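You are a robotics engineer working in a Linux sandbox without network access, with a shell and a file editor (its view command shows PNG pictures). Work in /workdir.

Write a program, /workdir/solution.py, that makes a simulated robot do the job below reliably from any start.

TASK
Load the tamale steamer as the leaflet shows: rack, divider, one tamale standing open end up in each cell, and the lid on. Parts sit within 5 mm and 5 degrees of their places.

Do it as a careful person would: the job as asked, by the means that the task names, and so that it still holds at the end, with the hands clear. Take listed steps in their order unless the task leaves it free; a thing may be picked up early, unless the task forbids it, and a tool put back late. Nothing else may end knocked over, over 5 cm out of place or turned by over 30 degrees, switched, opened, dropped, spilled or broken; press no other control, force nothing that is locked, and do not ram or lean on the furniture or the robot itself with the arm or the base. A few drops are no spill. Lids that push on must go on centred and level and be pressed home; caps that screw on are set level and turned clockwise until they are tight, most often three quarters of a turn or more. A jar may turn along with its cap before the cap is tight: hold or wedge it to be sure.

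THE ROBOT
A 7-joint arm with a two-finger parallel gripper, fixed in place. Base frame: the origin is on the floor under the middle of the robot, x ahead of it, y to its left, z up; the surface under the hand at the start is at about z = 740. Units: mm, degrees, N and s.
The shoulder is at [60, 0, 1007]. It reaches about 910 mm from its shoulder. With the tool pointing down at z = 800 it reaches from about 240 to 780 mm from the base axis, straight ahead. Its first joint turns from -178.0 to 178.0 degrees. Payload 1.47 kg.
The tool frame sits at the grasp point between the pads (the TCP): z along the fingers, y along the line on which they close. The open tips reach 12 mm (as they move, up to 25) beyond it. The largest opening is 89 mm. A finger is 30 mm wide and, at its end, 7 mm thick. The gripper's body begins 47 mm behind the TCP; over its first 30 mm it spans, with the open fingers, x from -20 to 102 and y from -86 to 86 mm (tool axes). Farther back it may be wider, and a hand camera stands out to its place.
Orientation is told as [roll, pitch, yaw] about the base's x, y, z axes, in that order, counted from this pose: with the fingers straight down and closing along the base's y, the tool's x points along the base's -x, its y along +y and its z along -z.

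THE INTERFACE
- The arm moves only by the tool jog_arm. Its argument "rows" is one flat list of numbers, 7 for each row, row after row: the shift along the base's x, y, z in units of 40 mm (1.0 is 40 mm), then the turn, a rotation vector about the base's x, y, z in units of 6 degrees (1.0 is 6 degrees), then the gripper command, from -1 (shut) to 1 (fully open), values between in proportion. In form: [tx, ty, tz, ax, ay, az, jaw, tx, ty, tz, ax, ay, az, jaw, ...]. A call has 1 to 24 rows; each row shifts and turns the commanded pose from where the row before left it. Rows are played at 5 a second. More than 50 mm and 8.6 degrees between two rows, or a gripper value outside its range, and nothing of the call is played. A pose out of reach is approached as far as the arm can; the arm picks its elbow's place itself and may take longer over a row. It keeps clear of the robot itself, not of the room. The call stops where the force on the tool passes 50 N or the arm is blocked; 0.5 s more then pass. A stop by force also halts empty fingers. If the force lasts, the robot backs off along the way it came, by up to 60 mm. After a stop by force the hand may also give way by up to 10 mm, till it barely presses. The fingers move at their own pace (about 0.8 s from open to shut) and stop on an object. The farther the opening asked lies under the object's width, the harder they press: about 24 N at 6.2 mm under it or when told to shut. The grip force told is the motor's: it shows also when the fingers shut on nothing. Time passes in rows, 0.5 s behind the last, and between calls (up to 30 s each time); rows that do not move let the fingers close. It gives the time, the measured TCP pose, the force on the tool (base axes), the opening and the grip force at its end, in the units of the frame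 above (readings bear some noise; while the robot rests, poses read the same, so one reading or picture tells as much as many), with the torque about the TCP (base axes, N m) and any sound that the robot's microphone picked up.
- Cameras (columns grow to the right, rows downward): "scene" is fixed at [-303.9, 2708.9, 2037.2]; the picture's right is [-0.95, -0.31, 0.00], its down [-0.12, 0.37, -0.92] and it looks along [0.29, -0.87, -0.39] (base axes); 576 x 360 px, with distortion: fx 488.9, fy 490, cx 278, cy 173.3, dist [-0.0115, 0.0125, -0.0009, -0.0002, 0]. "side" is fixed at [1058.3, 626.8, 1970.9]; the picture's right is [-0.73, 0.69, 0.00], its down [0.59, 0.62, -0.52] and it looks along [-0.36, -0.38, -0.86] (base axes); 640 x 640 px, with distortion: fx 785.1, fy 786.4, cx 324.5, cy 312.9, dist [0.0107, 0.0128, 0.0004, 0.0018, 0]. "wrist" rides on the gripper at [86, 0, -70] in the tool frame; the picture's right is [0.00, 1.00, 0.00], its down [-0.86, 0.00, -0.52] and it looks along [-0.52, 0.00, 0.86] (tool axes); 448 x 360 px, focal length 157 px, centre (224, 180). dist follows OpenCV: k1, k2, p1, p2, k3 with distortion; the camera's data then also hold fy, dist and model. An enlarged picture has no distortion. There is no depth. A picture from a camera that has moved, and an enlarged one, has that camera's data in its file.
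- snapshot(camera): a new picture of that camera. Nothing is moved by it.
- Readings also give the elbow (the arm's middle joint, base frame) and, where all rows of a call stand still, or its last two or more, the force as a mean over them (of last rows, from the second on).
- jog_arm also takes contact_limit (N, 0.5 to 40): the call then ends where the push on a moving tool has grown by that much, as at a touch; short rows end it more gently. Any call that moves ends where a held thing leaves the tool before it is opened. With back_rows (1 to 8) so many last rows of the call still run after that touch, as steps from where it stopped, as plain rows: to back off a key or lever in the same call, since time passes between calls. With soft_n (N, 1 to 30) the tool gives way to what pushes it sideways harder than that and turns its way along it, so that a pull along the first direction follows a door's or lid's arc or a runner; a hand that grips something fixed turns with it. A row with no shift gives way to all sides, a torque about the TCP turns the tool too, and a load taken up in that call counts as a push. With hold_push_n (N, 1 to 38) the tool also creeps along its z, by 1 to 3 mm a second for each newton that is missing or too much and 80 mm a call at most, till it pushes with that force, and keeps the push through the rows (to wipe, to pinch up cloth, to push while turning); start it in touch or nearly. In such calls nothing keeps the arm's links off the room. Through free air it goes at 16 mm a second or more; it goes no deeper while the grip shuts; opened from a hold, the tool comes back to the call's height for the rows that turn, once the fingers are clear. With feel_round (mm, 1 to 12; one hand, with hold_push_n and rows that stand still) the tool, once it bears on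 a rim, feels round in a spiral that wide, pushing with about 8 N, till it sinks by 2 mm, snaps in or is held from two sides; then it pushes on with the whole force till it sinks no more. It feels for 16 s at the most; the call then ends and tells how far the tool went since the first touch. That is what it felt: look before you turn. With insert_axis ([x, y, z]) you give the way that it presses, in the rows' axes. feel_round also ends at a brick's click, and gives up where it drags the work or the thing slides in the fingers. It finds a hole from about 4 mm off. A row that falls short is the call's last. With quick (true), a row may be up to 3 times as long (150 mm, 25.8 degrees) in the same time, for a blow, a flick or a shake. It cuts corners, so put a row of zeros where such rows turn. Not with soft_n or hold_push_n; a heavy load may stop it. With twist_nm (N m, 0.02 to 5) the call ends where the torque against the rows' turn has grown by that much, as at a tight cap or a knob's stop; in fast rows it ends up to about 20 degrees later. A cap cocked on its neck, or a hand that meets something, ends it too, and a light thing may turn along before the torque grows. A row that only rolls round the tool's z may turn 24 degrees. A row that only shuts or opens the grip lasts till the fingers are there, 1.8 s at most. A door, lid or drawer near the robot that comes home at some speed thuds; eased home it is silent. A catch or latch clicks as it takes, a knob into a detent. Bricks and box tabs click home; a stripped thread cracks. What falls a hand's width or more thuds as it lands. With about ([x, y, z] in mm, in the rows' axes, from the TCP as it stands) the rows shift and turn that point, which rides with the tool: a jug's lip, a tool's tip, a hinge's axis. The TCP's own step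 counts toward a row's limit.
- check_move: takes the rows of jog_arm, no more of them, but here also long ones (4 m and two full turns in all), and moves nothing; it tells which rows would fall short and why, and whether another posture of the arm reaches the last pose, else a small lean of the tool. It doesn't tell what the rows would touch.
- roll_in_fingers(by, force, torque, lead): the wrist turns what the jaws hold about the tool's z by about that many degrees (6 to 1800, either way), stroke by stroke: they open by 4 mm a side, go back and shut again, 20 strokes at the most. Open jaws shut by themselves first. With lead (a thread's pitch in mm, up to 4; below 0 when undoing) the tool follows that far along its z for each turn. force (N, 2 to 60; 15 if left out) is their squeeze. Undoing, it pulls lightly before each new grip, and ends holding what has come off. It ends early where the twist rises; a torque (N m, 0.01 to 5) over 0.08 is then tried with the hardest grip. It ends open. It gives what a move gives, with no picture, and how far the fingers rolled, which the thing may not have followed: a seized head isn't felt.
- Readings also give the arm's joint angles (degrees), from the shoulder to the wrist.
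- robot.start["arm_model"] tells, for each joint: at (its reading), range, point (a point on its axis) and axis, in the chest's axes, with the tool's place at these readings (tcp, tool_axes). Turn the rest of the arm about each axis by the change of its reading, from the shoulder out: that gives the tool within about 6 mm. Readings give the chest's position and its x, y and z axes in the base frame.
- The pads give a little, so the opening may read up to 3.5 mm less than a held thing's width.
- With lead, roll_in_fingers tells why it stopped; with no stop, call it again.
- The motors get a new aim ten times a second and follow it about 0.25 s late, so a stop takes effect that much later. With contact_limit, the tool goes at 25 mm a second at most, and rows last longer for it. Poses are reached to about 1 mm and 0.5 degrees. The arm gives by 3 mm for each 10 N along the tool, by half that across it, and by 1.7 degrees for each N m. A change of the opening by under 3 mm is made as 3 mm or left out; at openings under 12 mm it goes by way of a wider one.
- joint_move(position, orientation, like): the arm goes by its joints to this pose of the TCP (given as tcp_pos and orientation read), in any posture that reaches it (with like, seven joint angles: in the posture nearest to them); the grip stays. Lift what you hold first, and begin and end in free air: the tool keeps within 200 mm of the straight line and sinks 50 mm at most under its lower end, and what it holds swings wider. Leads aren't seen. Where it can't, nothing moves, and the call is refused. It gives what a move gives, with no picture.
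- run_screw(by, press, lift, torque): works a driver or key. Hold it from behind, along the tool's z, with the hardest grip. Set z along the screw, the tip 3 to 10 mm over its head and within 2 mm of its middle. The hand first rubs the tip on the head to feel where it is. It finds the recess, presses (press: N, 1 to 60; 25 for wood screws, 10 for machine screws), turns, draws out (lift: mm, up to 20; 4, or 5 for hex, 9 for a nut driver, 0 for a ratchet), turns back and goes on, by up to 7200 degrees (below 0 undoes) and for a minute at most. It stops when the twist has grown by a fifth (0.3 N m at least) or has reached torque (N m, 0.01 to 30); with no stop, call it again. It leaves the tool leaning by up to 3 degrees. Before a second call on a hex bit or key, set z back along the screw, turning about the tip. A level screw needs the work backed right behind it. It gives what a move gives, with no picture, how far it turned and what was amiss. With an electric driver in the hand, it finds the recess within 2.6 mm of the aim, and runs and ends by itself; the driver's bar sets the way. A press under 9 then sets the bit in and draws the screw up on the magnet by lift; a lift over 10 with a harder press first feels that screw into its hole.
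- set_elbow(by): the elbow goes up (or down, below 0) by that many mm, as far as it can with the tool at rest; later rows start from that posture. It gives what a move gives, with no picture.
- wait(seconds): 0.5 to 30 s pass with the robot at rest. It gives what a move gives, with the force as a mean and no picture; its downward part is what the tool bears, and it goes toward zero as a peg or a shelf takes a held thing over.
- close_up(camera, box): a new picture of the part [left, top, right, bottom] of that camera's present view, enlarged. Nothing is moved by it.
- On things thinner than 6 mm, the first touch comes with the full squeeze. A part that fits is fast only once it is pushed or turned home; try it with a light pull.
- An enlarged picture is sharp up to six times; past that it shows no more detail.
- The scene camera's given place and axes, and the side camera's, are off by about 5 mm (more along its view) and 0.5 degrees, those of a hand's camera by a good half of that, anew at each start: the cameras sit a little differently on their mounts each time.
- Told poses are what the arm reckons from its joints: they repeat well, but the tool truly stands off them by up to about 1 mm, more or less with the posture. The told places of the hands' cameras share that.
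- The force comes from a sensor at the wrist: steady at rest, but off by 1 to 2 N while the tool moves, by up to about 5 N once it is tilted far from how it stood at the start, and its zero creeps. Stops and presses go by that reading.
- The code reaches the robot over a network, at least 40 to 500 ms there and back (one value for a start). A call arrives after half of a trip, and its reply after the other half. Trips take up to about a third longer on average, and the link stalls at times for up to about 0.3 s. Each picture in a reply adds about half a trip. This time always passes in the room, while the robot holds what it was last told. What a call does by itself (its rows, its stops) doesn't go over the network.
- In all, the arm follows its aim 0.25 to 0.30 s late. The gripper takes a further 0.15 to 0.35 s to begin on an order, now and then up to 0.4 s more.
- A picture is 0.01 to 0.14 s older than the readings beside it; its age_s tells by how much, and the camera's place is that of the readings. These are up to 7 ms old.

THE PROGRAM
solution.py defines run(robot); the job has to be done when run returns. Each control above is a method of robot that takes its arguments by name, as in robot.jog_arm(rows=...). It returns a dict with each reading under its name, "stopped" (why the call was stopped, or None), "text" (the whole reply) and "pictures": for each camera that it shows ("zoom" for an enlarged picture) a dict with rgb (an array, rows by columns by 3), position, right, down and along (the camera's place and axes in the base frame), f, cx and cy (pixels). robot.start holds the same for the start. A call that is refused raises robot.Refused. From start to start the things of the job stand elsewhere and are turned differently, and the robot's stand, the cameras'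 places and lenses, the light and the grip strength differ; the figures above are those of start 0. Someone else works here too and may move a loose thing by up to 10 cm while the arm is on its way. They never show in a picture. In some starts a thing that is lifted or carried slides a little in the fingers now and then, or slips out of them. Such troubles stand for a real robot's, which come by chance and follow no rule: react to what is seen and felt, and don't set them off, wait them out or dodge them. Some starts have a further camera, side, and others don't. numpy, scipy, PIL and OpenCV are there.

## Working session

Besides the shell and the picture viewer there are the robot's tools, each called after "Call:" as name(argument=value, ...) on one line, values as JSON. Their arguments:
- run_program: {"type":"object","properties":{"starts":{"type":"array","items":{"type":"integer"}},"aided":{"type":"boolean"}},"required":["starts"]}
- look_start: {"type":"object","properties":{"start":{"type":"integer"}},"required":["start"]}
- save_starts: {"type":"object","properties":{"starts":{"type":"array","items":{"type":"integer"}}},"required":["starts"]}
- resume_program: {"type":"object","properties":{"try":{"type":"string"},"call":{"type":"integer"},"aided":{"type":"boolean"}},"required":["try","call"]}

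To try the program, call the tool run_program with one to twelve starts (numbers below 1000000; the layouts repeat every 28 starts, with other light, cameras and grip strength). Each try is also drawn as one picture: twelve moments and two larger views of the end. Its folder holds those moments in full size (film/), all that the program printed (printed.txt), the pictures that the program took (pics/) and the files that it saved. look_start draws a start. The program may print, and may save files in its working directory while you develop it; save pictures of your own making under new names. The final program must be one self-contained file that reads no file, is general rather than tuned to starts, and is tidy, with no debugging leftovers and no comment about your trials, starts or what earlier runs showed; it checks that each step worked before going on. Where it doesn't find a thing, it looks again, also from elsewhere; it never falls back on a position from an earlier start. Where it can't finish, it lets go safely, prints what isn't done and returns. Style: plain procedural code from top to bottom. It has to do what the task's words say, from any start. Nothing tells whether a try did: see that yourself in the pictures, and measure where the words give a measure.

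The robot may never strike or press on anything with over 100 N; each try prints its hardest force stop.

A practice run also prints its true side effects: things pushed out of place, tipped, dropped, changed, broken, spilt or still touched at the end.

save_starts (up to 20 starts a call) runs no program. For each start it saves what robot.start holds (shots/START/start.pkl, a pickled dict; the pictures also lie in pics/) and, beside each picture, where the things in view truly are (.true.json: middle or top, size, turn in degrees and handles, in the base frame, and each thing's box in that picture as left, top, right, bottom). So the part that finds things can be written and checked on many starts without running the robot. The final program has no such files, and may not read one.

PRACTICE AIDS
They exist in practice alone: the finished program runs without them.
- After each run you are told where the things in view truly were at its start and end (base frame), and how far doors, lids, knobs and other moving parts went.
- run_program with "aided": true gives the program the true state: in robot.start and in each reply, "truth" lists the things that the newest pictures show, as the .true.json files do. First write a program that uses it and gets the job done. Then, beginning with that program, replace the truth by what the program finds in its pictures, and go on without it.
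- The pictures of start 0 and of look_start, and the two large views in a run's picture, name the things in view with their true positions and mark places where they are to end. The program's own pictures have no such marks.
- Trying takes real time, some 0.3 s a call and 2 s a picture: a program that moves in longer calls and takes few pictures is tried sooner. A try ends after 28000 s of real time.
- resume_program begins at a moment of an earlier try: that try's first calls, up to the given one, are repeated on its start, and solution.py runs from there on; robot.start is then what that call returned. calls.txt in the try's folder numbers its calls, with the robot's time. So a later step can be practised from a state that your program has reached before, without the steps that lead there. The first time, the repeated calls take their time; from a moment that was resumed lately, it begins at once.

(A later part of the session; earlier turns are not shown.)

```bash
cd /workdir && cat src/30_shapes.py src/40_vision.py
```

```text
# ---------------------------------------------------------------- outlines
# An outline is a stack of short pieces (n x 2 x 3) in the thing's own frame, as seen from an eye.

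def loop(points):
    return np.stack([points, np.roll(points, -1, 0)], 1)


def line(start, end, count):
    points = np.linspace(start, end, count + 1)
    return np.stack([points[:-1], points[1:]], 1)


def rod(start, end, radius, eye, count):
    """The two edges of a round bar."""
    axis = np.subtract(end, start) / np.linalg.norm(np.subtract(end, start))
    across = np.cross(axis, eye - start)
    distance = np.linalg.norm(across)
    if distance < 2 * radius:
        return np.zeros((0, 2, 3))
    near = radius / distance
    return np.vstack([line(start, end, count)
                      + near * (near * np.cross(across, axis) + side * np.sqrt(1 - near ** 2) * across)
                      for side in (-1, 1)])


def pot_outline(eye):
    parts = [loop(circle(radius, POT_HEIGHT, 72)) for radius in (POT_RADIUS, POT_BORE)]
    for side in (-1, 1):
        bar = [(side * HANDLE_REACH, y, HANDLE_HEIGHT) for y in (-20, 20)]
        parts.append(rod(*bar, HANDLE_RADIUS, eye, 6))
        for y in (-1, 1):
            arm = [(side * x, y * half, HANDLE_HEIGHT) for x, half in ((102, 32.5), (118, 28.6))]
            parts.append(rod(*arm, HANDLE_RADIUS, eye, 4))
    return np.vstack(parts)


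def rack_holes():
    return np.vstack([circle(radius, RACK_DECK, count) for radius, count in RACK_HOLE_RINGS])


def crossing(pieces, eye, axis, level):
    """Where the sight line of each piece passes through a plane; NaN if it doesn't."""
    middles = pieces.mean(1)
    share = (level - middles[:, axis]) / (eye[axis] - middles[:, axis] + 1e-9)
    return middles + np.where((share > 0) & (share < 1), share, np.nan)[:, None] * (eye - middles)


def deck_outline(eye):
    """The rack without its holes, which looks the same however it is turned about its post."""
    post = rod((0, 0, 45), (0, 0, RACK_HEIGHT - 12), POST_RADIUS, eye, 10)
    hidden = np.hypot(*crossing(post, eye, 2, RACK_DECK)[:, :2].T) < RACK_RADIUS
    return np.vstack([loop(circle(RACK_RADIUS, RACK_DECK - DECK_THICKNESS * (eye[2] < RACK_DECK), 60)), post[~hidden]])


def rack_outline(eye):
    """From above, the rack shows its holes; from the side or from below, its legs."""
    if eye[2] - RACK_DECK > 0.3 * np.linalg.norm(eye):
        spokes = circle(RACK_HOLE_RADIUS, 0, 3)
        hole = np.stack([spokes + np.cross([0, 0, side * 0.1], spokes) for side in (-1, 1)], 1)
        return np.vstack([deck_outline(eye), (rack_holes()[:, None, None] + hole).reshape(-1, 2, 3)])
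    legs = np.vstack([rod(foot, foot + (0, 0, 19), LEG_RADIUS, eye, 5) for foot in circle(LEG_RING, 2, 6)])
    hidden = np.hypot(*crossing(legs, eye, 2, RACK_DECK)[:, :2].T) < RACK_RADIUS
    return np.vstack([deck_outline(eye), legs[~hidden]])


def divider_outline(eye):
    end, vanes = TUBE_HEIGHT * (eye[2] > 0), turned(np.eye(4), np.arange(CELLS) * CELL_ANGLE)
    parts = [loop(circle(radius, end, 16)) for radius in (TUBE_RADIUS, TUBE_BORE)]
    parts.append(rod((0, 0, VANE_HEIGHT + 5), (0, 0, TUBE_HEIGHT - 5), TUBE_RADIUS, eye, 4))
    for y in (-VANE_HALF, VANE_HALF):
        edges = [line((22, y, z), (VANE_RADIUS - 4, y, z), 7) for z in (0, VANE_HEIGHT)]
        edges.append(line((VANE_RADIUS, y, 5), (VANE_RADIUS, y, VANE_HEIGHT - 5), 4))
        parts += [apply(vane, np.vstack(edges)) for vane in vanes]
    pieces = np.vstack(parts)
    for vane in vanes:
        x, _, z = crossing(pieces @ vane[:3, :3], eye @ vane[:3, :3], 1, 0).T
        pieces = pieces[~((x > 0) & (x < VANE_RADIUS) & (z > 0) & (z < VANE_HEIGHT))]
    return pieces


def lid_outline(eye):
    return np.vstack([loop(circle(LID_RADIUS, LID_EDGE, 60)), loop(circle(KNOB_RADIUS, KNOB_EDGE, 30))])


def board_outline(eye):
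    corners = np.array([(1, 1, 1), (-1, 1, 1), (-1, -1, 1), (1, -1, 1)]) * (BOARD_HALF_X, BOARD_HALF_Y, BOARD_HEIGHT - 2)
    return np.vstack([line(start, end, 20) for start, end in loop(corners)])


def leaflet_outline(eye):
    foot = np.array([(0, -LEAFLET_HALF_WIDTH, 0), (0, LEAFLET_HALF_WIDTH, 0)])
    return np.vstack([line(*foot, 30), *(line(end, end + (LEAFLET_DEPTH, 0, LEAFLET_HEIGHT), 15) for end in foot)])


def oval(z, half_width, half_thickness, y=0.0):
    return circle(1, z, 36) * (half_width, half_thickness, 1) + (0, y, 0)


def tamale_outline(eye):
    """The husk's silhouette, the tie round it and the frayed rim. z runs to the open end and x along the width."""
    husk = np.vstack([oval(*section) for section in HUSK_SECTIONS])
    view = Rotation.align_vectors([[0, 0, 1]], [-eye])[0].apply(husk - eye)
    hull = loop(husk[ConvexHull(view[:, :2] / view[:, 2:]).vertices])
    hull = hull[hull[:, :, 2].min(1) < husk[-1, 2]]
    parts = [line(start, end, 1 + int(np.linalg.norm(end - start) / 4)) for start, end in hull]
    ties = [loop(oval(TIE[0] + z, *TIE[1:])) for z in (-TIE_HALF, TIE_HALF)]
    rim = apply(turn("z", 90), circle(1, 0, len(RIM_HEIGHTS))) * np.outer(RIM_HALF_WIDTHS, (1, 0.672, 0))
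    rim[:, 2] = RIM_HEIGHTS
    rims = [loop(rim * (width, thickness, 1)) for width, thickness in ((1.03, 1.045), (0.97, 0.955))]
    for pieces in ties + rims:
        sight = (eye - pieces[:, 0]) / np.linalg.norm(eye)
        outward = pieces[:, 0, :2] * (1, 2)
        facing = (outward * sight[:, :2]).sum(1) > 0.1 * np.linalg.norm(outward, axis=1)
        parts.append(pieces[facing | (pieces[:, 0, 2] > 0) & (sight[:, 2] > 0.15)])
    return np.vstack(parts)


OUTLINES = {"pot": pot_outline, "deck": deck_outline, "rack": rack_outline, "divider": divider_outline,
            "lid": lid_outline, "board": board_outline, "leaflet": leaflet_outline, "tamale": tamale_outline}


# ---------------------------------------------------------------- pictures

def camera_of(picture):
    camera = shift(*picture["position"])
    axes = np.transpose([picture[axis] for axis in ("right", "down", "along")])
    camera[:3, :3] = Rotation.from_matrix(axes).as_matrix()
    return {"camera": camera, "f": picture["f"], "centre": picture["cx"] + 1j * picture["cy"]}


def project(view, points):
    """Pixels, as complex numbers, of points in the base frame."""
    local = (points - view["camera"][:3, 3]) @ view["camera"][:3, :3]
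    return view["centre"] + view["f"] * (local[..., 0] + 1j * local[..., 1]) / np.maximum(local[..., 2], 1)


def point_at(view, pixel, z):
    """The point at height z that a pixel looks at."""
    slope = (pixel - view["centre"]) / view["f"]
    ray, eye = view["camera"][:3, :3] @ (slope.real, slope.imag, 1), view["camera"][:3, 3]
    return eye + ray * (z - eye[2]) / min(ray[2], -1e-3)


def sample(image, pixels):
    """The image's values at the pixels; zero outside it."""
    flat = pixels.reshape(-1, pixels.shape[-1])
    maps = flat.real.astype(np.float32), flat.imag.astype(np.float32)
    return cv2.remap(image, *maps, cv2.INTER_LINEAR).reshape(pixels.shape + image.shape[2:])


def cover(view, points, margin=2):
    """An image that is 1 within the hull of the points, widened by margin pixels, and 0 elsewhere."""
    pixels = project(view, points.reshape(-1, 3))
    corners = np.column_stack([pixels.real, pixels.imag]).round().clip(-2e4, 2e4).astype(np.int32)
    image = cv2.fillConvexPoly(np.zeros_like(view["free"]), cv2.convexHull(corners), 1)
    return cv2.dilate(image, np.ones((2 * margin + 1, 2 * margin + 1)))


def masked(view, keep):
    return {**view, "free": view["free"] * keep, "layers": {}}


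def read_view(world, picture):
    """Prepares a wrist picture: its camera, its edges, its yellowness and the part that the hand leaves free."""
    view = camera_of(picture)
    view["camera"] = nudge(view["camera"], world["mount"])
    rgb = picture["rgb"].astype(np.float32)
    shades = view["shades"] = cv2.GaussianBlur(np.log(rgb + 25), (0, 0), 1.0)
    slopes = (cv2.Scharr(shades, -1, 1, 0) + 1j * cv2.Scharr(shades, -1, 0, 1)) / 32
    power, doubled = (np.abs(slopes) ** 2).mean(2), (slopes ** 2).mean(2)
    view["floor"] = 6 * np.percentile(power, 25) + 5e-5
    view["slopes"] = np.dstack([power, doubled.real, doubled.imag]).astype(np.float32)
    view["edges"] = (view["slopes"][..., 1:] / (power + view["floor"])[..., None]).astype(np.float32)
    red, green, blue = np.moveaxis(cv2.GaussianBlur(np.log(rgb + 10), (0, 0), 1.2), 2, 0)
    view["yellow"] = green - blue - 0.6 * np.abs(red - green)
    view["free"] = np.pad(np.ones(np.subtract(power.shape, 10), np.float32), 5)
    tip, half = tip_reach(world["opening"]), world["opening"] / 2
    for side in (-1, 1):
        for levels in (((tip, half, half + 8), (tip - 12, half, half + 14), (tip - 40, half, half + 17)),
                       ((tip - 40, half, half + 20), (-60, 15, 85))):
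            corners = np.array([(x, side * y, z) for x in (-16, 16) for z, *ys in levels for y in ys])
            view = masked(view, 1 - cover(view, apply(world["tool"], corners)))
    return view


def new_edges(view):
    """An image of the edges that the first picture from the same place did not have."""
    before, kernel = view["first shades"], np.ones((5, 5), np.uint8)
    shades = view["shades"] - np.median(view["shades"] - before, (0, 1))
    change = np.maximum(shades - cv2.dilate(before, kernel), cv2.erode(before, kernel) - shades).max(2)
    changed = cv2.morphologyEx((change > 0.12).astype(np.float32), cv2.MORPH_OPEN, kernel[:3, :3])
    return np.linalg.norm(view["edges"], axis=2) ** 2 * cv2.dilate(changed, kernel)


def close_up(world, box):
    reply = world["robot"].close_up(camera="wrist", box=[int(round(edge)) for edge in box])
    return read_view(world, reply["pictures"]["zoom"])


def photograph(world, kind, pose, margin=14):
    """An enlarged wrist picture of a thing."""
    lens = {**world["lens"], "camera": world["tool"] @ world["lens"]["camera"]}
    pixels, size = project(lens, outline(lens, kind, pose)).ravel(), world["lens"]["size"]
    pixels = np.column_stack([pixels.real, pixels.imag]).clip(0, size)
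    low, high = pixels.min(0) - margin, pixels.max(0) + margin
    extent = size * np.clip(((high - low) / size).max(), 1 / 5, 1)
    corner = np.clip((low + high - extent) / 2, 0, size - extent)
    return close_up(world, [*corner, *(corner + extent)])


# ---------------------------------------------------------------- fitting outlines to pictures

def outline(view, kind, pose):
    """A thing's outline in the base frame, as the view's camera sees it."""
    return apply(pose, OUTLINES[kind]((inv(pose) @ view["camera"][:, 3])[:3]))


def pieces_in_view(view, pieces):
    """The middle pixel and the unit normal of each piece."""
    ends = project(view, pieces)
    way = ends[..., 1] - ends[..., 0]
    return ends.mean(-1), 1j * way / (np.abs(way) + 1e-6)


def agreement(view, pieces, offsets, blur):
    """For each offset of the pieces, the sum of the edge evidence along them and how many of them show."""
    if blur not in view["layers"]:
        edges = cv2.GaussianBlur(view["edges"], (0, 0), blur) if blur else view["edges"]
        view["layers"][blur] = np.dstack([edges * view["free"][..., None], view["free"]])
    axes, eye = view["camera"][:3, :3], view["camera"][:3, 3]
    middles, ways = [(part @ axes).T.astype(np.float32) for part in (pieces.mean(1) - eye, pieces[:, 1] - pieces[:, 0])]
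    sums = []
    for first in range(0, len(offsets), 300):
        x, y, z = middles[:, None] + (offsets[first:first + 300] @ axes).T.astype(np.float32)[..., None]
        x, y = x / np.maximum(z, 1), y / np.maximum(z, 1)
        values = cv2.remap(view["layers"][blur], x * float(view["f"]) + float(view["centre"].real),
                           y * float(view["f"]) + float(view["centre"].imag), cv2.INTER_LINEAR)
        u, v = ways[0] - x * ways[2], ways[1] - y * ways[2]
        evidence = (values[..., 0] * (v * v - u * u) - 2 * values[..., 1] * u * v) / (u * u + v * v + 1e-9)
        sums.append([evidence.sum(1), values[..., 2].sum(1)])
    return np.hstack(sums)


def match(views, kind, pose, offsets=np.zeros((1, 3)), blur=0.0, most=400, from_above=False):
    """How well a thing's outline fits the views, from 0 to 1, at each offset from a pose."""
    sums, count = 0, 0
    for view in views:
        pieces = outline({"camera": raised(pose, 1e4)} if from_above else view, kind, pose)
        pieces = pieces[np.linspace(0, len(pieces) - 1, min(most, len(pieces))).astype(int)]
        sums, count = sums + agreement(view, pieces, offsets, blur), max(count, len(pieces))
    return sums[0] / (sums[1] + 0.25 * count)


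def edge_offsets(view, middles, normals, reach):
    """How many pixels along its normal each piece has its likeliest edge, and that edge's weight."""
    steps = np.linspace(-reach - 0.5, reach + 0.5, int(4 * reach) + 3)
    pixels = middles[:, None] + steps * normals[:, None]
    power, real, imag = np.moveaxis(sample(view["slopes"], pixels), -1, 0)
    aligned = real * (normals ** 2).real[:, None] + imag * (normals ** 2).imag[:, None]
    strength = np.sqrt(np.maximum(power + aligned, 0))
    before, middle, after = strength[:, :-2], strength[:, 1:-1], strength[:, 2:]
    weight = np.maximum(aligned / (power + 2 * view["floor"]), 0) ** 2 * (sample(view["free"], pixels) > 0.99)
    weight = weight[:, 1:-1] * (middle > before) * (middle >= after) * np.exp(-(steps[1:-1] / reach) ** 2)
    peaks = steps[1:-1] + (steps[1] - steps[0]) * (after - before) / (2 * np.maximum(2 * middle - before - after, 1e-9))
    best = np.arange(len(weight)), weight.argmax(1)
    return peaks[best] * (weight[best] > 0), weight[best]


def refine(views, kind, pose, play, reaches=(6, 4, 3, 3, 2, 2, 1.5, 1.5)):
    """Draws a thing's outline onto the nearest edges. play tells how far each of nudge's six steps may be off."""
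    gone = np.zeros(6)
    for reach in reaches:
        curvature, pull = 10 * np.eye(6), -10 * gone
        for view in views:
            pieces = outline(view, kind, pose)
            middles, normals = pieces_in_view(view, pieces)
            offsets, weights = edge_offsets(view, middles, normals, reach)
            changes = np.array([nudge(pose, step) @ inv(pose) for step in np.diag([0, *play])[:, 1:] / 100])
            moved = project(view, apply(changes, pieces.mean(1)))
            rates = (100 * (moved[1:] - moved[0]) / (normals + 1e-9)).real
            curvature, pull = curvature + rates * weights @ rates.T, pull + rates @ (weights * offsets)
        step = np.linalg.solve(curvature, pull)
        gone, pose = gone + step, nudge(pose, step * play)
    return pose


def best_of(fits):
    return max(fits, key=lambda fit: fit[1])


def best_fit(views, kind, guesses, offsets, play, keep=3, blur=2.0):
    """Tries each guess at each offset and refines the best few. Returns the best pose and how well it fits."""
    scores = np.array([match(views, kind, guess, offsets, blur, 130) for guess in guesses])
    fits = [refine(views, kind, shift(*offsets[scores[k].argmax()]) @ guesses[k], play)
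            for k in np.argsort(-scores.max(1))[:keep]]
    qualities = [match(views, kind, fit)[0] for fit in fits]
    return fits[np.argmax(qualities)], max(qualities)
```

```bash
cd /workdir && cat src/50_finding.py
```

```text
# ---------------------------------------------------------------- finding things

# How far a thing may be off in nudge's six steps.
ON_LEVEL = np.array([8, 8, 0, 0, 0, 5.0])
NEARLY_LEVEL = np.array([8, 8, 1.5, 1, 1, 5.0])
ON_ITS_SIDE = np.array([8, 0.7, 8, 0.7, 5, 1.5])
ANY_WAY = np.array([6, 6, 6, 5, 5, 5.0])

# For the search of the whole table: the turns tried, the grid's step, the blur and the least fit that counts.
SWEEPS = {"leaflet": (range(-30, 31, 5), 12, 3.0, 0.6), "board": (range(-30, 31, 5), 12, 3.0, 0.5),
          "pot": ([0], 6, 1.5, 0.5), "lid": ([0], 6, 1.5, 0.6), "rack": ([0], 6, 1.5, 0.5),
          "divider": (np.arange(7) * CELL_ANGLE / 7, 7, 1.5, 0.33)}
ROUGH_SHAPES = {"rack": "deck"}
# The least fit that counts from close by.
FALLEN_FITS = {"rack": 0.45, "divider": 0.35, "lid": 0.5}
SURE_FIT = 0.5
CLOSE_FITS = {"rack": 0.3, "divider": 0.3, "lid": 0.3, "tamale": 0.22}


def tamales(world):
    return [name for name in world["things"] if kind_of(name) == "tamale"]


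def in_pot(world, pose):
    return apart(pose, world["things"]["pot"]) < POT_RADIUS


def support_at(world, point):
    """The height of the board or the table under a point."""
    x, y, _ = apply(inv(world["things"]["board"]), point[None])[0]
    return TABLE_Z + BOARD_HEIGHT * (abs(x) < BOARD_HALF_X and abs(y) < BOARD_HALF_Y)


def seats(world, kind, cells=range(CELLS)):
    """The poses that the leaflet gives a part, with all the turns in which it looks the same."""
    pot, deck = world["things"]["pot"], POT_FLOOR + RACK_DECK
    if kind == "rack":
        return turned(raised(pot, POT_FLOOR), (0, 180))
    if kind == "divider":
        return turned(raised(pot, deck), 180 + np.arange(CELLS) * CELL_ANGLE)
    if kind == "lid":
        return turned(raised(pot, POT_HEIGHT - LID_LIP), range(0, 360, 15))
    return [pot @ turn("z", cell * CELL_ANGLE) @ upright(CELL_RADIUS, 0, deck + TAMALE_LENGTH / 2, yaw)
            for cell in cells for yaw in (0, 180)]


def seated(world, name, cells=range(CELLS)):
    """Whether a part was last seen in its place."""
    kind, pose = kind_of(name), world["things"][name]
    if kind == "lid":
        pose = pose @ turn("z", heading(world["things"]["pot"][:, 0]) - heading(pose[:, 0]))
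    misses = np.array([mismatch(pose, seat) for seat in seats(world, kind, cells)])
    return bool((misses < (3.5, 3.0)).all(1).any())


def within_rim(world, view):
    return masked(view, cover(view, apply(world["things"]["pot"], circle(POT_BORE, POT_HEIGHT, 36)), 0))


def beside(world, views, names):
    """The views without the pot or the lid, whose round edges are easily taken for the rack's."""
    for name in set(names) & set(world["things"]):
        radius, heights = {"pot": (POT_RADIUS, (0, POT_HEIGHT)), "lid": (LID_RADIUS, (0, LID_EDGE))}[name]
        body = apply(world["things"][name], np.vstack([circle(radius, z, 36) for z in heights]))
        views = [masked(view, 1 - cover(view, body)) for view in views]
    return views


def table_places(step, nearest=220):
    places = grid(900, step) + SHOULDER + (0, 0, TABLE_Z)
    return places[places[:, 0] > nearest]


def sweep_table(world, views, kind):
    """Finds an upright thing where it was before, or else anywhere on the table. Returns its pose, or None."""
    yaws, step, blur, least = SWEEPS[kind]
    shape, play = ROUGH_SHAPES.get(kind, kind), ANY_WAY if kind in HOLDS else ON_LEVEL
    views = beside(world, views, {"pot", "lid"} - {kind} if kind in HOLDS else ())
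    if kind in world["things"]:
        pose, quality = best_fit(views, shape, [world["things"][kind]], grid(6, 2), play, blur=1.0)
        if quality > least + 0.1:
            return pose
    places = table_places(step, 500 if kind == "leaflet" else 220)
    if kind == "board":
        places = places[apply(inv(world["things"]["leaflet"]), places)[:, 0] < 0]
    scores = np.array([match(views, shape, turn("z", yaw), places, blur, 56, from_above=True) for yaw in yaws])
    fits = []
    for _ in range(6):
        k, place = np.unravel_index(scores.argmax(), scores.shape)
        scores[:, np.linalg.norm(places - places[place], axis=1) < 35] = -1
        guesses = turned(upright(*places[place], yaws[k]), range(-60, 61, 4) if kind == "pot" else (-4, 0, 4))
        fits.append(best_fit(views, shape, guesses, grid(1.5 * step, step / 3), play, keep=1, blur=1.0))
    pose, quality = best_of(fits)
    return pose if quality > least else None


def view_from_above(world, pose, height, angles):
    """Takes the camera over a pose, with its side turned by the first of the angles that the arm can manage."""
    for angle in angles:
        for lean in (0, 10, 20, 30):
            side = upright(*pose[:3, 3], bearing(pose) + angle)
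            tool = side @ shift(0, 0, height) @ hand_down(0, lean) @ shift(-50, 0, 0)
            if room(world, [tool], world["opening"])[0] > 25:
                return travel(world, tool)
    raise Mishap("the camera can't be brought over a thing")


def look_from_two_sides(world, spot, height, margin=4):
    """Two close views of what lies within a hand's width of a spot."""
    views = []
    for side in (-1, 1):
        view_from_above(world, spot, height, (75 * side, 45 * side, 15 * side))
        views.append(photograph(world, "pot", raised(spot, -POT_HEIGHT), margin))
    return views


def fit_closely(views, kind, pose):
    """Fits a steel part, which may be a little off this pose and turned about its own axis, to close views."""
    play = NEARLY_LEVEL if tilt(pose) < 3 else ANY_WAY
    guesses = turned(pose, np.arange(-25, 26, 5) if kind == "divider" else (-1, 0, 1))
    pose, quality = best_fit(views, ROUGH_SHAPES.get(kind, kind), guesses, grid(14, 2), play)
    if kind == "rack":
        return best_fit(views, kind, turned(pose, np.arange(-90, 90, 1.5)), grid(3, 1), play)
    return pose, quality


def tumbled(kind, leans, step, rolls=(0,)):
    """Poses of a part that leans in any direction, in steps of some degrees, with its broadest part on the origin."""
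    middle = shift(0, 0, -{"rack": RACK_DECK, "divider": VANE_HEIGHT / 2, "lid": LID_EDGE}[kind])
    return [turn("z", yaw) @ turn("y", lean) @ turn("z", 180 + roll) @ middle for lean in leans for roll in rolls
            for yaw in np.linspace(0, 360, 1 + int(360 / step * np.sin(np.radians(lean))), endpoint=False)]


def grounded(kind, poses):
    """The poses moved up or down until the thing just touches the height 0."""
    return [raised(pose, -underside(kind, pose)) for pose in poses]


def search_poses(views, kind, guesses, places):
    """Tries each guess at each place and refines the likeliest. Returns the best pose and how well it fits."""
    shape, peaks = ROUGH_SHAPES.get(kind, kind), []
    blur = 4 * views[0]["f"] / np.linalg.norm(places.mean(0) - views[0]["camera"][:3, 3])
    for guess in guesses:
        scores = match(views, shape, guess, places, blur, 64, from_above=True)
        peaks.append((scores.max(), shift(*places[scores.argmax()]) @ guess))
    nearby = np.vstack([grid(9, 3) + (0, 0, z) for z in range(-12, 13, 4)])
    fits = [best_fit(views, shape, [nudge(pose, (0, 0, 0, *lean)) for lean in grid(6, 4)], nearby, ANY_WAY, 2, blur / 2)
            for _, pose in sorted(peaks, key=lambda peak: -peak[0])[:24]]
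    return best_of(fit_closely(views, kind, pose) for pose, _ in sorted(fits, key=lambda fit: -fit[1])[:12])


def changed_spots(views, count):
    """The places where the table has most changed since it was first seen."""
    places, edges, showing, spots = table_places(10), 0, 0.3, []
    for view in views:
        layers = cv2.GaussianBlur(np.dstack([new_edges(view) * view["free"], view["free"]]), (0, 0), 16)
        values = sample(layers, project(view, places + (0, 0, 60)))
        edges, showing = edges + values[:, 0], showing + values[:, 1]
    for _ in range(count):
        spots.append(places[np.argmax(edges / showing)])
        edges[np.linalg.norm(places - spots[-1], axis=1) < 130] = 0
    return spots


def find_fallen_part(world, kind, table_views, pot_views):
    """Finds a steel part that lies in any way: in or on the pot, on the table, or leaning on something."""
    rolls = np.arange(4 if kind == "divider" else 1) * CELL_ANGLE / 4
    places = np.vstack([grid(66, 10) + world["things"]["pot"][:3, 3] + (0, 0, z) for z in range(30, 200, 11)])
    fits = [search_poses(pot_views, kind, tumbled(kind, range(0, 89, 11), 11, rolls), places)]
    for spot in changed_spots(table_views, 3):
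        if best_of(fits)[1] > SURE_FIT:
            break
        views = beside(world, look_from_two_sides(world, raised(shift(*spot), 60), 220, margin=45), ["pot", "lid"])
        for guesses in (tumbled(kind, RESTING_TILTS[kind], 5), tumbled(kind, range(0, 155, 11), 11, rolls)):
            if guesses and best_of(fits)[1] <= SURE_FIT:
                fits.append(search_poses(views, kind, grounded(kind, guesses), spot + grid(130, 8)))
    pose, quality = best_of(fits)
    if quality < FALLEN_FITS[kind]:
        raise Mishap(f"the {kind} is not to be seen")
    return pose


def husk_in(world, view):
    """An image that is 1 where the view has the colour of a corn husk."""
    husk = (view["yellow"] > world["white"] + 0.22).astype(np.float32)
    return cv2.morphologyEx(husk, cv2.MORPH_CLOSE, np.ones((3, 3)))


def husk_share(world, views, pose):
    """How much of a tamale's picture has the husk's colour."""
    covers = [cover(view, outline(view, "tamale", pose), 0) * view["free"] for view in views]
    husk = sum((area * husk_in(world, view)).sum() for area, view in zip(covers, views))
    return husk / (sum(area.sum() for area in covers) + 1)


def add_tamale(world, pose):
    world["seen"] += 1
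    world["things"][f"tamale {world['seen']}"] = pose


def stray_husk(world, views, tried):
    """The view and the pixel of the thickest patch of husk that no known tamale explains, or None."""
    patches = []
    for view in views:
        left = husk_in(world, view) * view["free"]
        for name in ("leaflet", *tamales(world)):
            left *= 1 - cover(view, outline(view, kind_of(name), world["things"][name]))
        for point in tried:
            left *= 1 - cover(view, point + circle(45, 0, 12))
        depths = cv2.distanceTransform(left.astype(np.uint8), cv2.DIST_L2, 3)
        for row, column in zip(*np.nonzero((depths == cv2.dilate(depths, np.ones((9, 9)))) & (depths > 2))):
            point = point_at(view, column + 1j * row, TABLE_Z + 30)
            thickness = depths[row, column] * np.linalg.norm(point - view["camera"][:3, 3]) / view["f"]
            if thickness > 9 and point[0] > 180 and 200 < np.linalg.norm((point - SHOULDER)[:2]) < 900:
                patches.append((thickness, view, column + 1j * row))
    return max(patches, key=lambda patch: patch[0])[1:] if patches else None


def find_flat_tamales(world, views):
    """Finds the tamales that lie flat on the board or on the table."""
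    tried = []
    while len(tamales(world)) < CELLS and len(tried) < 25 and (patch := stray_husk(world, views, tried)):
        point = point_at(*patch, TABLE_Z + 30)
        point = point_at(*patch, support_at(world, point) + TAMALE_THICKNESS / 2)
        guesses = [lying(*point, yaw) for yaw in range(0, 360, 12)]
        pose, quality = best_fit(views, "tamale", guesses, grid(50, 4), ON_ITS_SIDE, blur=1.5)
        known = any(apart(pose, world["things"][name]) < 30 for name in tamales(world))
        if quality > 0.33 and husk_share(world, views, pose) > 0.75 and not known:
            add_tamale(world, pose)
        else:
            tried.append(point)


def find_stray_tamales(world, views):
    """Looks closely, from two sides, at each patch of husk that is left, for a tamale that lies in any way."""
    tried = []
    while len(tamales(world)) < CELLS and len(tried) < 4 and (patch := stray_husk(world, views, tried)):
        inside = in_pot(world, shift(*point_at(*patch, TABLE_Z + 125)))
        heights = TABLE_Z + (np.arange(85, 166, 10) if inside else np.arange(16, 77, 10))
        spot = shift(*point_at(*patch, heights.mean()))
        close_views = look_from_two_sides(world, spot, 190)
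        offsets = np.vstack([grid(49, 7) + point_at(*patch, z) - spot[:3, 3] for z in heights])
        guesses = [lying(*spot[:3, 3], yaw, pitch, roll) for pitch in (-30, -15, 0, 15, 30, 50, 70, 90)
                   for yaw in range(0, 360, 15) for roll in (0, 90)]
        pose, quality = best_fit(close_views, "tamale", guesses, offsets, ANY_WAY, keep=10, blur=3.0)
        guesses = [guess for end in turned(pose, (0, 180), "x") for guess in turned(end, range(0, 360, 20))]
        pose, quality = best_fit(close_views, "tamale", guesses, grid(6, 3), ANY_WAY, keep=6)
        if tilt(pose) < 5 and not inside:
            foot = support_at(world, pose[:3, 3])
            pose = upright(*pose[:2, 3], foot + TAMALE_LENGTH / 2, heading(pose[:, 0]))
            pose, quality = best_fit(close_views, "tamale", turned(pose, (0, 180)), grid(6, 1.5), ON_LEVEL)
        known = any(mismatch(pose, world["things"][name])[0] < 22 for name in tamales(world))
        if quality > 0.3 and husk_share(world, close_views, pose) > 0.6 and not known:
            add_tamale(world, pose)
        else:
            tried.append(spot[:3, 3])


def note_pose(world, name, pose):
    """Takes note of where a thing is; what is packed goes with the pot."""
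    for part in world["packed"] if name == "pot" else []:
        world["things"][part] = pose @ inv(world["things"]["pot"]) @ world["things"][part]
    world["things"][name] = pose


def look_into_pot(world, height=115):
    """Measures the pot from two sides, and the tamales that stand in its cells. Returns the views."""
    views = look_from_two_sides(world, raised(world["things"]["pot"], POT_HEIGHT), height)
    pose, quality = best_fit(views, "pot", turned(world["things"]["pot"], (-3, 0, 3)), grid(10, 2), ON_LEVEL)
    for name in tamales(world):
        if in_pot(world, world["things"][name]):
            del world["things"][name]
    if quality > 0.45:
        note_pose(world, "pot", pose)
    inner = [within_rim(world, view) for view in views]
    for cell in range(CELLS if "divider" in world["packed"] else 0):
        guesses = [guess for seat in seats(world, "tamale", [cell]) for guess in turned(seat, (-8, 0, 8))]
        pose, quality = best_fit(inner, "tamale", guesses, grid(8, 1.5), ON_LEVEL, blur=1.0)
        if quality > 0.3 and husk_share(world, inner, pose) > 0.4:
            add_tamale(world, pose)
    world["checked"] = True
    return views


def survey(world):
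    """Looks the table over, from other places than the last time, and finds all but the tamales. Returns the views."""
    reach, swing = ((500, -8), (420, 8))[world["surveys"] % 2]
    world["surveys"] += 1
    views = []
    for angle in (36, 3, -35):
        travel(world, shift(*SHOULDER) @ turn("z", angle + swing) @ shift(reach, 0, TABLE_Z + 450) @ hand_down(0, 15))
        views.append(close_up(world, np.tile(world["lens"]["size"], 2) * (0.138, 0, 0.862, 0.723)))
        views[-1]["first shades"] = world["first shades"].setdefault((reach, angle), views[-1]["shades"])
    for kind in SWEEPS:
        if kind in world["packed"]:
            continue
        if (pose := sweep_table(world, views, kind)) is not None:
            note_pose(world, kind, pose)
        elif kind not in world["things"] and kind not in world["places"]:
            raise Mishap(f"the {kind} is not to be seen")
    world["places"] = world["places"] or {part: world["things"][part] for part in HOLDS}
    return views


def find_everything(world):
    table_views = beside(world, survey(world), ["pot"])
    for name in tamales(world):
        del world["things"][name]
    find_flat_tamales(world, table_views)
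    fallen = [part for part in HOLDS if part not in world["things"]]
    pot_views = look_into_pot(world, 190 if fallen else 115)
    for part in fallen:
        world["things"][part] = find_fallen_part(world, part, table_views, pot_views)
    if "divider" in world["packed"] and not in_pot(world, world["things"]["lid"]):
        find_stray_tamales(world, [within_rim(world, view) for view in pot_views] + table_views)


def calibrate(world):
    """Finds the camera's white from the rack's deck, and how it sits on the hand from the deck's holes."""
    views = survey(world)
    rack, holes = world["things"]["rack"], rack_holes()
    deck = apply(rack, circle(66, RACK_DECK, 24))
    shades = np.hstack([sample(view["yellow"], project(view, deck)) for view in views])
    world["white"] = np.median(shades[shades != 0])
    views, fits = [], []
    for yaw, lean in ((-90, 25), (-90, 0), (0, 0), (90, 0), (90, 25)):
        tool = upright(*rack[:3, 3], bearing(rack) + yaw) @ shift(-lean, 0, 215) @ hand_down(0, lean)
        if room(world, [tool], world["opening"])[0] > 20:
            travel(world, tool)
            views.append(photograph(world, "rack", rack))
            rack = inspect(world, "rack", rack, views[-1])
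            fits.append(rack)
    seen = [project(view, apply(fit, holes)) for view, fit in zip(views, fits)]

    def errors(values):
        points = apply(nudge(rack, values[6:]), holes)
        misses = np.hstack([project({**view, "camera": nudge(view["camera"], values[:6])}, points) - pixels
                            for view, pixels in zip(views, seen)])
        height = points[:, 2].mean() - TABLE_Z - RACK_DECK
        return np.r_[misses.real, misses.imag, values[:3], 10 * values[3:6], 3 * height]

    if len(views) < 3 or np.std((result := least_squares(errors, np.zeros(12))).fun) > 1.2:
        raise Mishap("the views of the rack don't agree")
    world["mount"] = result.x[:6]


def inspect(world, name, pose, view=None):
    """Measures, from close by, a thing that should be at about this pose."""
    kind = kind_of(name)
    view = view or photograph(world, kind, pose)
    if kind != "lid" and in_pot(world, pose) and pose[2, 3] < TABLE_Z + 90:
        view = within_rim(world, view)
    if kind == "tamale":
        axis = "z" if tilt(pose) < 45 else "y" if abs(pose[2, 1]) > 0.7 else "x"
        ends = turned(pose, (0, 180), axis) if 60 < tilt(pose) < 120 else [pose]
        guesses = [guess for end in ends for side in turned(end, (0, 180)) for guess in turned(side, (-6, 0, 6), axis)]
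        play = ON_LEVEL if tilt(pose) < 3 else ON_ITS_SIDE if abs(pose[2, 1]) > 0.995 else ANY_WAY / 2
        pose, quality = best_fit([view], kind, guesses, grid(10, 1.5), play)
    else:
        pose, quality = fit_closely([view], kind, pose)
    if quality < CLOSE_FITS[kind]:
        raise Mishap(f"the {kind} is not where it should be")
    return pose


def inspect_grip(world):
    """Measures how the carried thing sits in the fingers: it may have slid or swung between the pads."""
    kind, tool, pose = kind_of(world["held"]), world["tool"], world["tool"] @ world["grip"]
    views = [photograph(world, kind, pose)]
    across = world["grip"][1, :3] ** 2
    play = np.r_[1.5 - 0.5 * across, 0.3 + 1.2 * across]
    if kind != "tamale":
        play[5] = 3
    guesses = turned(pose, {"rack": range(-90, 90, 2), "divider": range(-24, 25, 2)}.get(kind, [0]))
    pose, quality = best_fit(views, kind, guesses, np.zeros((1, 3)), 0.7 * play, keep=5)
    pads = tool @ shift(0, 0, 12)
    guesses = [swung @ inv(pads) @ pose for swung in turned(pads, np.arange(-15, 16, 1.5), "y")]
    slid, slid_quality = best_fit(views, kind, guesses, grid(14, 1, (tool[:3, 0], tool[:3, 2])), play, keep=6, blur=1.5)
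    if max(quality, slid_quality) < CLOSE_FITS[kind]:
        raise Mishap(f"the {kind} is not in the fingers as it should be")
    world["grip"] = inv(tool) @ (slid if slid_quality > quality + 0.04 else pose)


def inspect_pot(world):
    """Makes sure, with a thing held over it, that the pot is still in its place."""
    kind, pot = kind_of(world["held"]), world["things"]["pot"]
    view = photograph(world, "pot", pot, margin=4)
    if kind != "divider":
        view = masked(view, 1 - cover(view, outline(view, kind, world["tool"] @ world["grip"]), 3))
    pose = best_fit([view], "pot", [pot], grid(6, 1.5), ON_LEVEL * (1, 1, 1, 1, 1, 0))[0]
    evidence, showing = agreement(view, outline(view, "pot", pose), np.zeros((1, 3)), 0.0)[:, 0]
    if showing > 10 and (evidence < 0.3 * showing or apart(pose, pot) > 4):
        raise Mishap("the pot is not where it was")
```

```bash
cd /workdir && cat src/60_job.py
```

```text
# ---------------------------------------------------------------- planning a move

def post_grasps(height, leans):
    """Tool poses in a steel part's frame that take its post, tube or knob, in groups by their lean."""
    return [[shift(0, 0, height + 12 * np.sin(np.radians(lean))) @ hand_down(yaw, lean) @ shift(0, 0, -12)
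             for yaw in range(0, 360, 15)] for lean in leans]


def edge_grasps(kind):
    """Tool poses in a part's frame that take the rack's deck between two legs, or a vane by its lower corner."""
    if kind == "rack":
        pads = [turn("z", 30 + 60 * k) @ shift(76, 0, RACK_DECK - DECK_THICKNESS / 2) @ turn("x", 90) for k in range(6)]
        leans = ((90,), (70, 110))
    else:
        pads = [turn("z", cell * CELL_ANGLE) @ shift(70, 0, 19) for cell in range(CELLS)]
        leans = ((130,), (110,), (150,), (90,))
    return [[pad @ hand_down(90 + 90 * side, side * lean) @ shift(0, 0, -12)
             for pad in pads for side in (-1, 1) for lean in group] for group in leans]


def end_grasps():
    """Tool poses in a tamale's frame that take its open end by the flat sides."""
    return [[shift(0, 0, 32) @ hand_down(yaw, side * lean) @ shift(0, 0, -13) for yaw in (0, 180) for side in (-1, 1)]
            for lean in (0, 10, 20)]


def side_grasps():
    """Tool poses in a tamale's frame that take it by the middle, leaning from its open end."""
    return [[shift(0, 0, 3) @ hand_down(yaw, lean) @ shift(0, 0, -14.5) for yaw in range(0, 360, 90)]
            for lean in (70, 75, 80, 85, 90)]


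def width_in(kind, grasp):
    """The width of a thing between the fingers."""
    if kind == "tamale":
        return round(TAMALE_THICKNESS + (TAMALE_WIDTH - TAMALE_THICKNESS) * abs(grasp[0, 1]))
    return HOLDS[kind][1] if np.hypot(*(grasp @ (0, 0, 12, 1))[:2]) < 40 else DECK_THICKNESS


def backed_off(tools, distance):
    """Tool poses moved as nearly upwards as is possible between their own fingers."""
    tools = np.array(tools)
    way = (0, 0, 1) - tools[..., :3, 1] * tools[..., 2:3, 1]
    tools[..., :3, 3] += distance * way / np.maximum(np.linalg.norm(way, axis=-1, keepdims=True), 0.5)
    return tools


def headroom(world, kind, pose):
    """How far a thing is lifted from a pose to be clear of its neighbours, or of the pot's rim."""
    return max(45, TABLE_Z + POT_HEIGHT + 20 - underside(kind, pose)) if in_pot(world, pose) else 50


def hand_room(world, name, tools, width, height):
    """The clearance of the barely open hand at each tool pose and on its way up from there."""
    gaps = room(world, tools, width + 5.5, [name])
    for distance in (height, height / 2):
        left = gaps > 0
        gaps[left] = np.minimum(gaps[left], room(world, backed_off(tools[left], distance), width + 5.5, [name]))
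    return gaps


def plan(world, name, grasp_groups, goals, merits, margin):
    """The best grasp, from the first group that allows any, and the goal to go with it; None if there is none."""
    kind, pose, goals = kind_of(name), world["things"][name], np.array(goals)
    for grasps in grasp_groups if len(goals) else []:
        options = []
        for grasp in grasps:
            if (pose @ grasp)[2, 2] > -0.5:
                continue
            width = width_in(kind, grasp)
            tools = [pose @ grasp @ shift(0, 0, -back) for back in (0, APPROACH / 2, APPROACH)]
            gap = room(world, [*tools, raised(tools[0], headroom(world, kind, pose))], width + 5.5, [name]).min()
            if gap < 0:
                continue
            gaps = hand_room(world, name, goals @ grasp, width, max(90, headroom(world, kind, goals[0])))
            wrists = np.abs(inverse(world["arm"], [pose @ grasp, *goals @ grasp])[0][:, 6])
            scores = min(gap, 8) + np.minimum(gaps, 3 * margin) + merits - 0.02 * wrists[0] - 0.04 * wrists[1:]
            options += [(score, grasp, goal) for score, goal in zip(scores[gaps > margin], goals[gaps > margin])]
        if options:
            return max(options, key=lambda option: option[0])[1:]
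    return None


def free_poses(world, name, poses, margin):
    """Those of the poses in which a thing is well clear of the others, and its gaps there."""
    spheres, poses = load_spheres(kind_of(name)), np.array(poses)
    gaps = gap_to_things(world, apply(poses, spheres[:, :3]), spheres[:, 3], (name, "board", "table"))
    return poses[gaps > margin], gaps[gaps > margin]


def plan_standing_up(world, name, grasp_groups):
    """A tamale is stood up on the board, where it can then be taken from above."""
    board, steps = world["things"]["board"], range(-120, 121, 40)
    goals, gaps = free_poses(world, name, [board @ upright(x, y, BOARD_HEIGHT + TAMALE_LENGTH / 2, yaw)
                                           for x in steps for y in steps for yaw in range(0, 360, 20)], 20)
    next_gaps = [hand_room(world, name, goals @ grasp, 55, 80) for grasp in end_grasps()[0][::2]]
    gaps = np.minimum(gaps, np.maximum(*next_gaps))
    merits = np.minimum(gaps, 35) - 0.03 * np.linalg.norm(goals[:, :2, 3] - world["things"][name][:2, 3], axis=1)
    return plan(world, name, grasp_groups, goals[gaps > 10], merits[gaps > 10], 12)


def awkward_grasps(world, name):
    """The few grasps that best suit a tamale which lies askew or hemmed in, be it off its middle or by the tips."""
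    holds = np.array([(z, lean, yaw, depth) for z in (-36, -20, 3, 20, 34) for lean in range(-170, 181, 10)
                      for yaw in range(0, 360, 10) for depth in (14.5, 19) if z * np.cos(np.radians(lean)) > 20
                      or abs(z * np.cos(np.radians(lean))) < 20 and 45 < abs(lean) < 135])
    grasps = np.array([shift(0, 0, z) @ hand_down(yaw, lean) @ shift(0, 0, -depth) for z, lean, yaw, depth in holds])
    tools, gaps = world["things"][name] @ grasps, np.full(len(holds), -np.inf)
    widths = np.array([width_in("tamale", grasp) for grasp in grasps])
    for width in set(widths):
        chosen = (widths == width) & (tools[:, 2, 2] < -0.5)
        gaps[chosen] = room(world, tools[chosen], width + 5.5, [name])
    z, lean, yaw, depth = holds.T
    merits = (np.minimum(gaps, 4) - np.abs(z) / 20 - np.abs(np.abs(lean) - 90) / 40 - np.abs(wrap(yaw, 90)) / 15
              - depth / 3 - tools[:, 2, 2])
    return [[grasps[k]] for k in np.argsort(-merits) if gaps[k] > 0][:25]


def plan_laying_down(world, name):
    """A tamale that can't be stood up as it lies is laid on the board, within easy reach, open end away."""
    sides = grounded("tamale", [lying(0, 0, 0, 0, 0, roll) for roll in range(0, 360, 45)])
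    places = [world["things"]["board"] @ upright(x, y, BOARD_HEIGHT + 2, yaw)
              for x in range(-90, 91, 30) for y in range(-120, 121, 20) for yaw in (0, 25)]
    goals, gaps = free_poses(world, name, [place @ side for place in places for side in sides], 14)
    reaches = np.linalg.norm(goals[:, :2, 3] - SHOULDER[:2], axis=1)
    merits = np.minimum(gaps, 30) - np.abs(reaches - 520) / 10 + 15 * np.abs(goals[:, 2, 1])
    return plan(world, name, awkward_grasps(world, name), goals, merits, 2)


def plan_tamale(world, name):
    """An upright tamale goes into the first free cell, or is set right in its own; any other goes via the board."""
    pose, places = world["things"][name], [seats(world, "tamale", [cell])[0] for cell in range(CELLS)]
    others = [world["things"][other] for other in tamales(world) if other != name]
    free = [cell for cell in range(CELLS) if all(apart(places[cell], other) > 35 for other in others)]
    own = [cell for cell in free if apart(places[cell], pose) < 25]
    if tilt(pose) > 35:
        return plan_standing_up(world, name, side_grasps()) or plan_laying_down(world, name)
    return (plan(world, name, end_grasps(), seats(world, "tamale", (own + free)[:1]), np.array([8, 0]), 1)
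            or plan_standing_up(world, name, awkward_grasps(world, name)))


def plan_setting_out(world, name, grasp_groups, poses):
    """A part is set down, turned as in one of the poses, on the stretch of table where the parts first stood."""
    corners = np.array([place[:3, 3] for place in world["places"].values()])
    spots = [np.array([a, b, 4 - a - b]) @ corners / 4 for a in range(5) for b in range(5 - a)]
    goals, gaps = free_poses(world, name, [upright(x, y, TABLE_Z, yaw) @ pose for pose in grounded(name, poses)
                                           for x, y, _ in spots for yaw in range(0, 360, 20)], 15)
    reaches = np.linalg.norm(goals[:, :2, 3] - SHOULDER[:2], axis=1)
    merits = np.minimum(gaps, 40) - np.abs(reaches - 540) / 5 - 20 * goals[:, 0, 2]
    return plan(world, name, grasp_groups, goals, merits, 8)


def plan_part(world, name):
    """An upright steel part goes into its place. Any other is stood up first, or else laid where it can be."""
    grasp_groups = post_grasps(HOLDS[name][0], range(0, 41, 5))
    if tilt(world["things"][name]) < 8 and (choice := plan(world, name, grasp_groups, seats(world, name), 0, 3)):
        return choice
    if name == "lid":
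        return plan_setting_out(world, name, grasp_groups, [np.eye(4)])
    count = 6 if name == "rack" else CELLS
    on_its_side = turned(turn("y", RESTING_TILTS[name][0]), 180 + np.arange(count) * 360 / count)
    groups = grasp_groups + post_grasps(*SIDE_HOLDS[name])
    groups.sort(key=lambda grasps: round(4 * (world["things"][name] @ grasps)[:, 2, 2].min()))
    return (plan_setting_out(world, name, groups, [np.eye(4)])
            or plan_setting_out(world, name, edge_grasps(name), on_its_side))


def plan_move(world, name):
    """The grasp and the goal of a thing's next move; None if it can't be taken."""
    return plan_tamale(world, name) if kind_of(name) == "tamale" else plan_part(world, name)


# ---------------------------------------------------------------- handling

def best_opening(world, name, tool, width):
    """The opening that leaves the fingers most room between a thing and its neighbours."""
    return max((width + extra for extra in (30, 22, 15, 10, 5.5)),
               key=lambda opening: min((opening - width) / 2, room(world, [tool], opening, [name])[0]))


def pinch_gently(world, width):
    """Closes on a tamale just firmly enough to carry it: a hard grip would crush it."""
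    opening, squeeze = world["opening"], world["squeezes"].get(width, 3.9)
    for _ in range(6):
        set_opening(world, width - squeeze)
        if 3.3 < world["grip force"] < 8:
            world["squeezes"][width] = squeeze
            return
        squeeze += np.clip((5.3 - world["grip force"]) / 3, -2, 1.2)
        set_opening(world, opening)
    raise Mishap("the tamale can't be gripped gently")


def take_hold(world, name, tool, width):
    """Goes from just short of a thing to the tool pose, makes sure that the thing is still there, and grips it."""
    kind, pose = kind_of(name), world["things"][name]
    if jog(world, tool, 8, contact_limit=3) and mismatch(world["tool"], tool)[0] > 3:
        raise Mishap(f"the fingers touched something on their way to the {kind}")
    if tilt(pose) < 100 and not in_pot(world, pose) and apart(inspect(world, name, pose), pose) > 5:
        raise Mishap(f"the {kind} has moved")
    if kind == "tamale":
        pinch_gently(world, width)
    else:
        set_opening(world, 0)
        if abs(world["opening"] - width + 1.5) > 4:
            raise Mishap(f"the fingers missed the {kind}")


def pick_up(world, name, grasp):
    kind, pose = kind_of(name), world["things"][name]
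    tool, width = pose @ grasp, width_in(kind, grasp)
    opening = best_opening(world, name, tool, width)
    travel(world, tool @ shift(0, 0, -APPROACH))
    set_opening(world, opening)
    try:
        take_hold(world, name, tool, width)
    except Mishap:
        set_opening(world, opening)
        jog(world, tool @ shift(0, 0, -APPROACH), 15)
        raise
    world.update(held=name, width=width, grip=inv(grasp), home=world["things"].pop(name))
    if jog(world, raised(world["aim"], headroom(world, kind, pose)), 15):
        raise Mishap(f"the {kind} caught on something")


def lower(world, goal):
    """Lowers the carried thing until it is borne. Returns how far above the goal it came to rest."""
    tool = goal @ inv(world["grip"])
    touch = {"tamale": 2.5, "rack": 4, "divider": 8, "lid": 6}[kind_of(world["held"])]
    if not jog(world, raised(tool, 7), 8, contact_limit=touch):
        jog(world, raised(tool, -7), 1.2, contact_limit=touch)
    return world["tool"][2, 3] - tool[2, 3]


def let_go(world, goal):
    name, world["held"] = world["held"], None
    world["things"][name] = goal
    set_opening(world, best_opening(world, name, world["tool"], world["width"]))
    if jog(world, backed_off(world["tool"], 90), 15):
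        raise Mishap("the hand caught on something")


def come_alongside(world, tool):
    """Raises a load beside the pot, over the middle of the table, to cross the rim on the level from there."""
    side = np.sign(world["tool"][1, 3] - world["things"]["pot"][1, 3])
    distance = 145 if kind_of(world["held"]) == "tamale" else 225
    middle = raised(world["things"]["pot"], tool[2, 3] - TABLE_Z)[:3, 3]
    points = [middle + (turn("z", side * angle) @ (distance, 0, 0, 0))[:3] for angle in range(45, 121, 15)]
    for point in sorted(points, key=lambda point: abs(point[0] - 570)):
        gate = shift(*(point - tool[:3, 3])) @ tool
        if room(world, [gate], world["opening"])[0] > 20:
            return travel(world, gate)


def put_down(world, goal):
    kind = kind_of(world["held"])
    above = raised(goal, headroom(world, kind, goal))
    if in_pot(world, goal) and not in_pot(world, world["home"]):
        come_alongside(world, above @ inv(world["grip"]))
    travel(world, above @ inv(world["grip"]))
    for _ in range(3):
        inspect_grip(world)
        if in_pot(world, goal):
            inspect_pot(world)
        travel(world, above @ inv(world["grip"]))
        if lower(world, goal) < 4.5:
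            return let_go(world, goal)
        jog(world, above @ inv(world["grip"]), 15)
    raise Mishap(f"the {kind} doesn't go down into its place")


def move(world, name, choice):
    """Looks at a thing from close by and, unless it is in its place, takes it where the plan says."""
    travel(world, world["things"][name] @ choice[0] @ shift(0, 0, -APPROACH))
    world["things"][name] = inspect(world, name, world["things"].pop(name))
    if seated(world, name):
        return
    if not (choice := plan_move(world, name)):
        raise Mishap(f"the {kind_of(name)} can't be taken as it lies")
    grasp, goal = choice
    world["checked"] = False
    pick_up(world, name, grasp)
    put_down(world, goal)
    if in_pot(world, goal):
        world["things"][name] = inspect(world, name, world["things"].pop(name))


def back_off(world):
    """After a mishap: returns what is held to where it came from, and takes the hand clear."""
    if world["held"]:
        jog(world, raised(world["tool"], 15), 15)
        try:
            put_down(world, world["home"])
        except Mishap:
            if world["held"]:
                jog(world, raised(world["tool"], -250), 5, contact_limit=4)
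                let_go(world, world["tool"] @ world["grip"])
    jog(world, backed_off(world["tool"], np.clip(TABLE_Z + 260 - world["tool"][2, 3], 0, 150)), 20)
    set_opening(world, FULL_OPENING)


# ---------------------------------------------------------------- the job

def fit_part(world, name):
    """Puts the rack, the divider or the lid in its place."""
    for _ in range(6):
        if seated(world, name):
            return world["packed"].append(name)
        if not (choice := plan_move(world, name)):
            raise Mishap(f"the {name} can't be taken as it lies")
        move(world, name, choice)
    raise Mishap(f"the {name} doesn't sit right")


def fill_cells(world):
    """Stands a tamale in each cell. Strays in the pot go first, then the one that is upright, then the nearest."""
    for _ in range(6 * CELLS):
        poses = {name: world["things"][name] for name in tamales(world) if not seated(world, name)}
        order = sorted(poses, key=lambda name: (not in_pot(world, poses[name]), -round(poses[name][2, 3] / 25),
                                                np.linalg.norm(poses[name][:2, 3])))
        if order:
            name, choice = next(((name, choice) for name in order if (choice := plan_move(world, name))), (None, None))
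            if not name:
                raise Mishap("no tamale is left that can be taken")
            move(world, name, choice)
        elif len(tamales(world)) < CELLS:
            raise Mishap("a tamale is missing")
        elif not world["checked"]:
            look_into_pot(world)
        else:
            return
    raise Mishap("the tamales don't stay in their places")


def persist(world, step, *arguments):
    """Does a step; after each mishap it backs off, finds everything anew and goes on from there."""
    for attempt in range(12):
        try:
            if attempt and step not in (calibrate, find_everything):
                find_everything(world)
            return step(world, *arguments)
        except (Mishap, world["robot"].Refused) as mishap:
            print(f"Mishap: {mishap}.")
            back_off(world)
    raise Mishap("it went wrong too often")


def run(robot):
    world = {"robot": robot, "arm": read_arm_model(robot.start), "things": {}, "places": {}, "packed": [], "held": None, "jaw": 1.0,
             "mount": np.zeros(6), "white": None, "seen": 0, "surveys": 0, "first shades": {},
             "squeezes": {}, "checked": False}
    note(world, robot.start)
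    picture = robot.start["pictures"]["wrist"]
    world["lens"] = {**camera_of(picture), "size": np.array(picture["rgb"].shape[1::-1])}
    world["lens"]["camera"] = inv(world["tool"]) @ world["lens"]["camera"]
    left = ["rack", "divider", "tamales", "lid"]
    try:
        jog(world, raised(world["tool"], max(0, TABLE_Z + 360 - world["tool"][2, 3])))
        persist(world, calibrate)
        persist(world, find_everything)
        while left:
            if left[0] == "tamales":
                persist(world, fill_cells)
            else:
                persist(world, fit_part, left[0])
            left.pop(0)
        jog(world, raised(world["tool"], 60))
        print("The steamer is loaded.")
    except (Mishap, robot.Refused) as mishap:
        print(f"Stopped, as {mishap}. Not done: {', '.join(left)}.")
```

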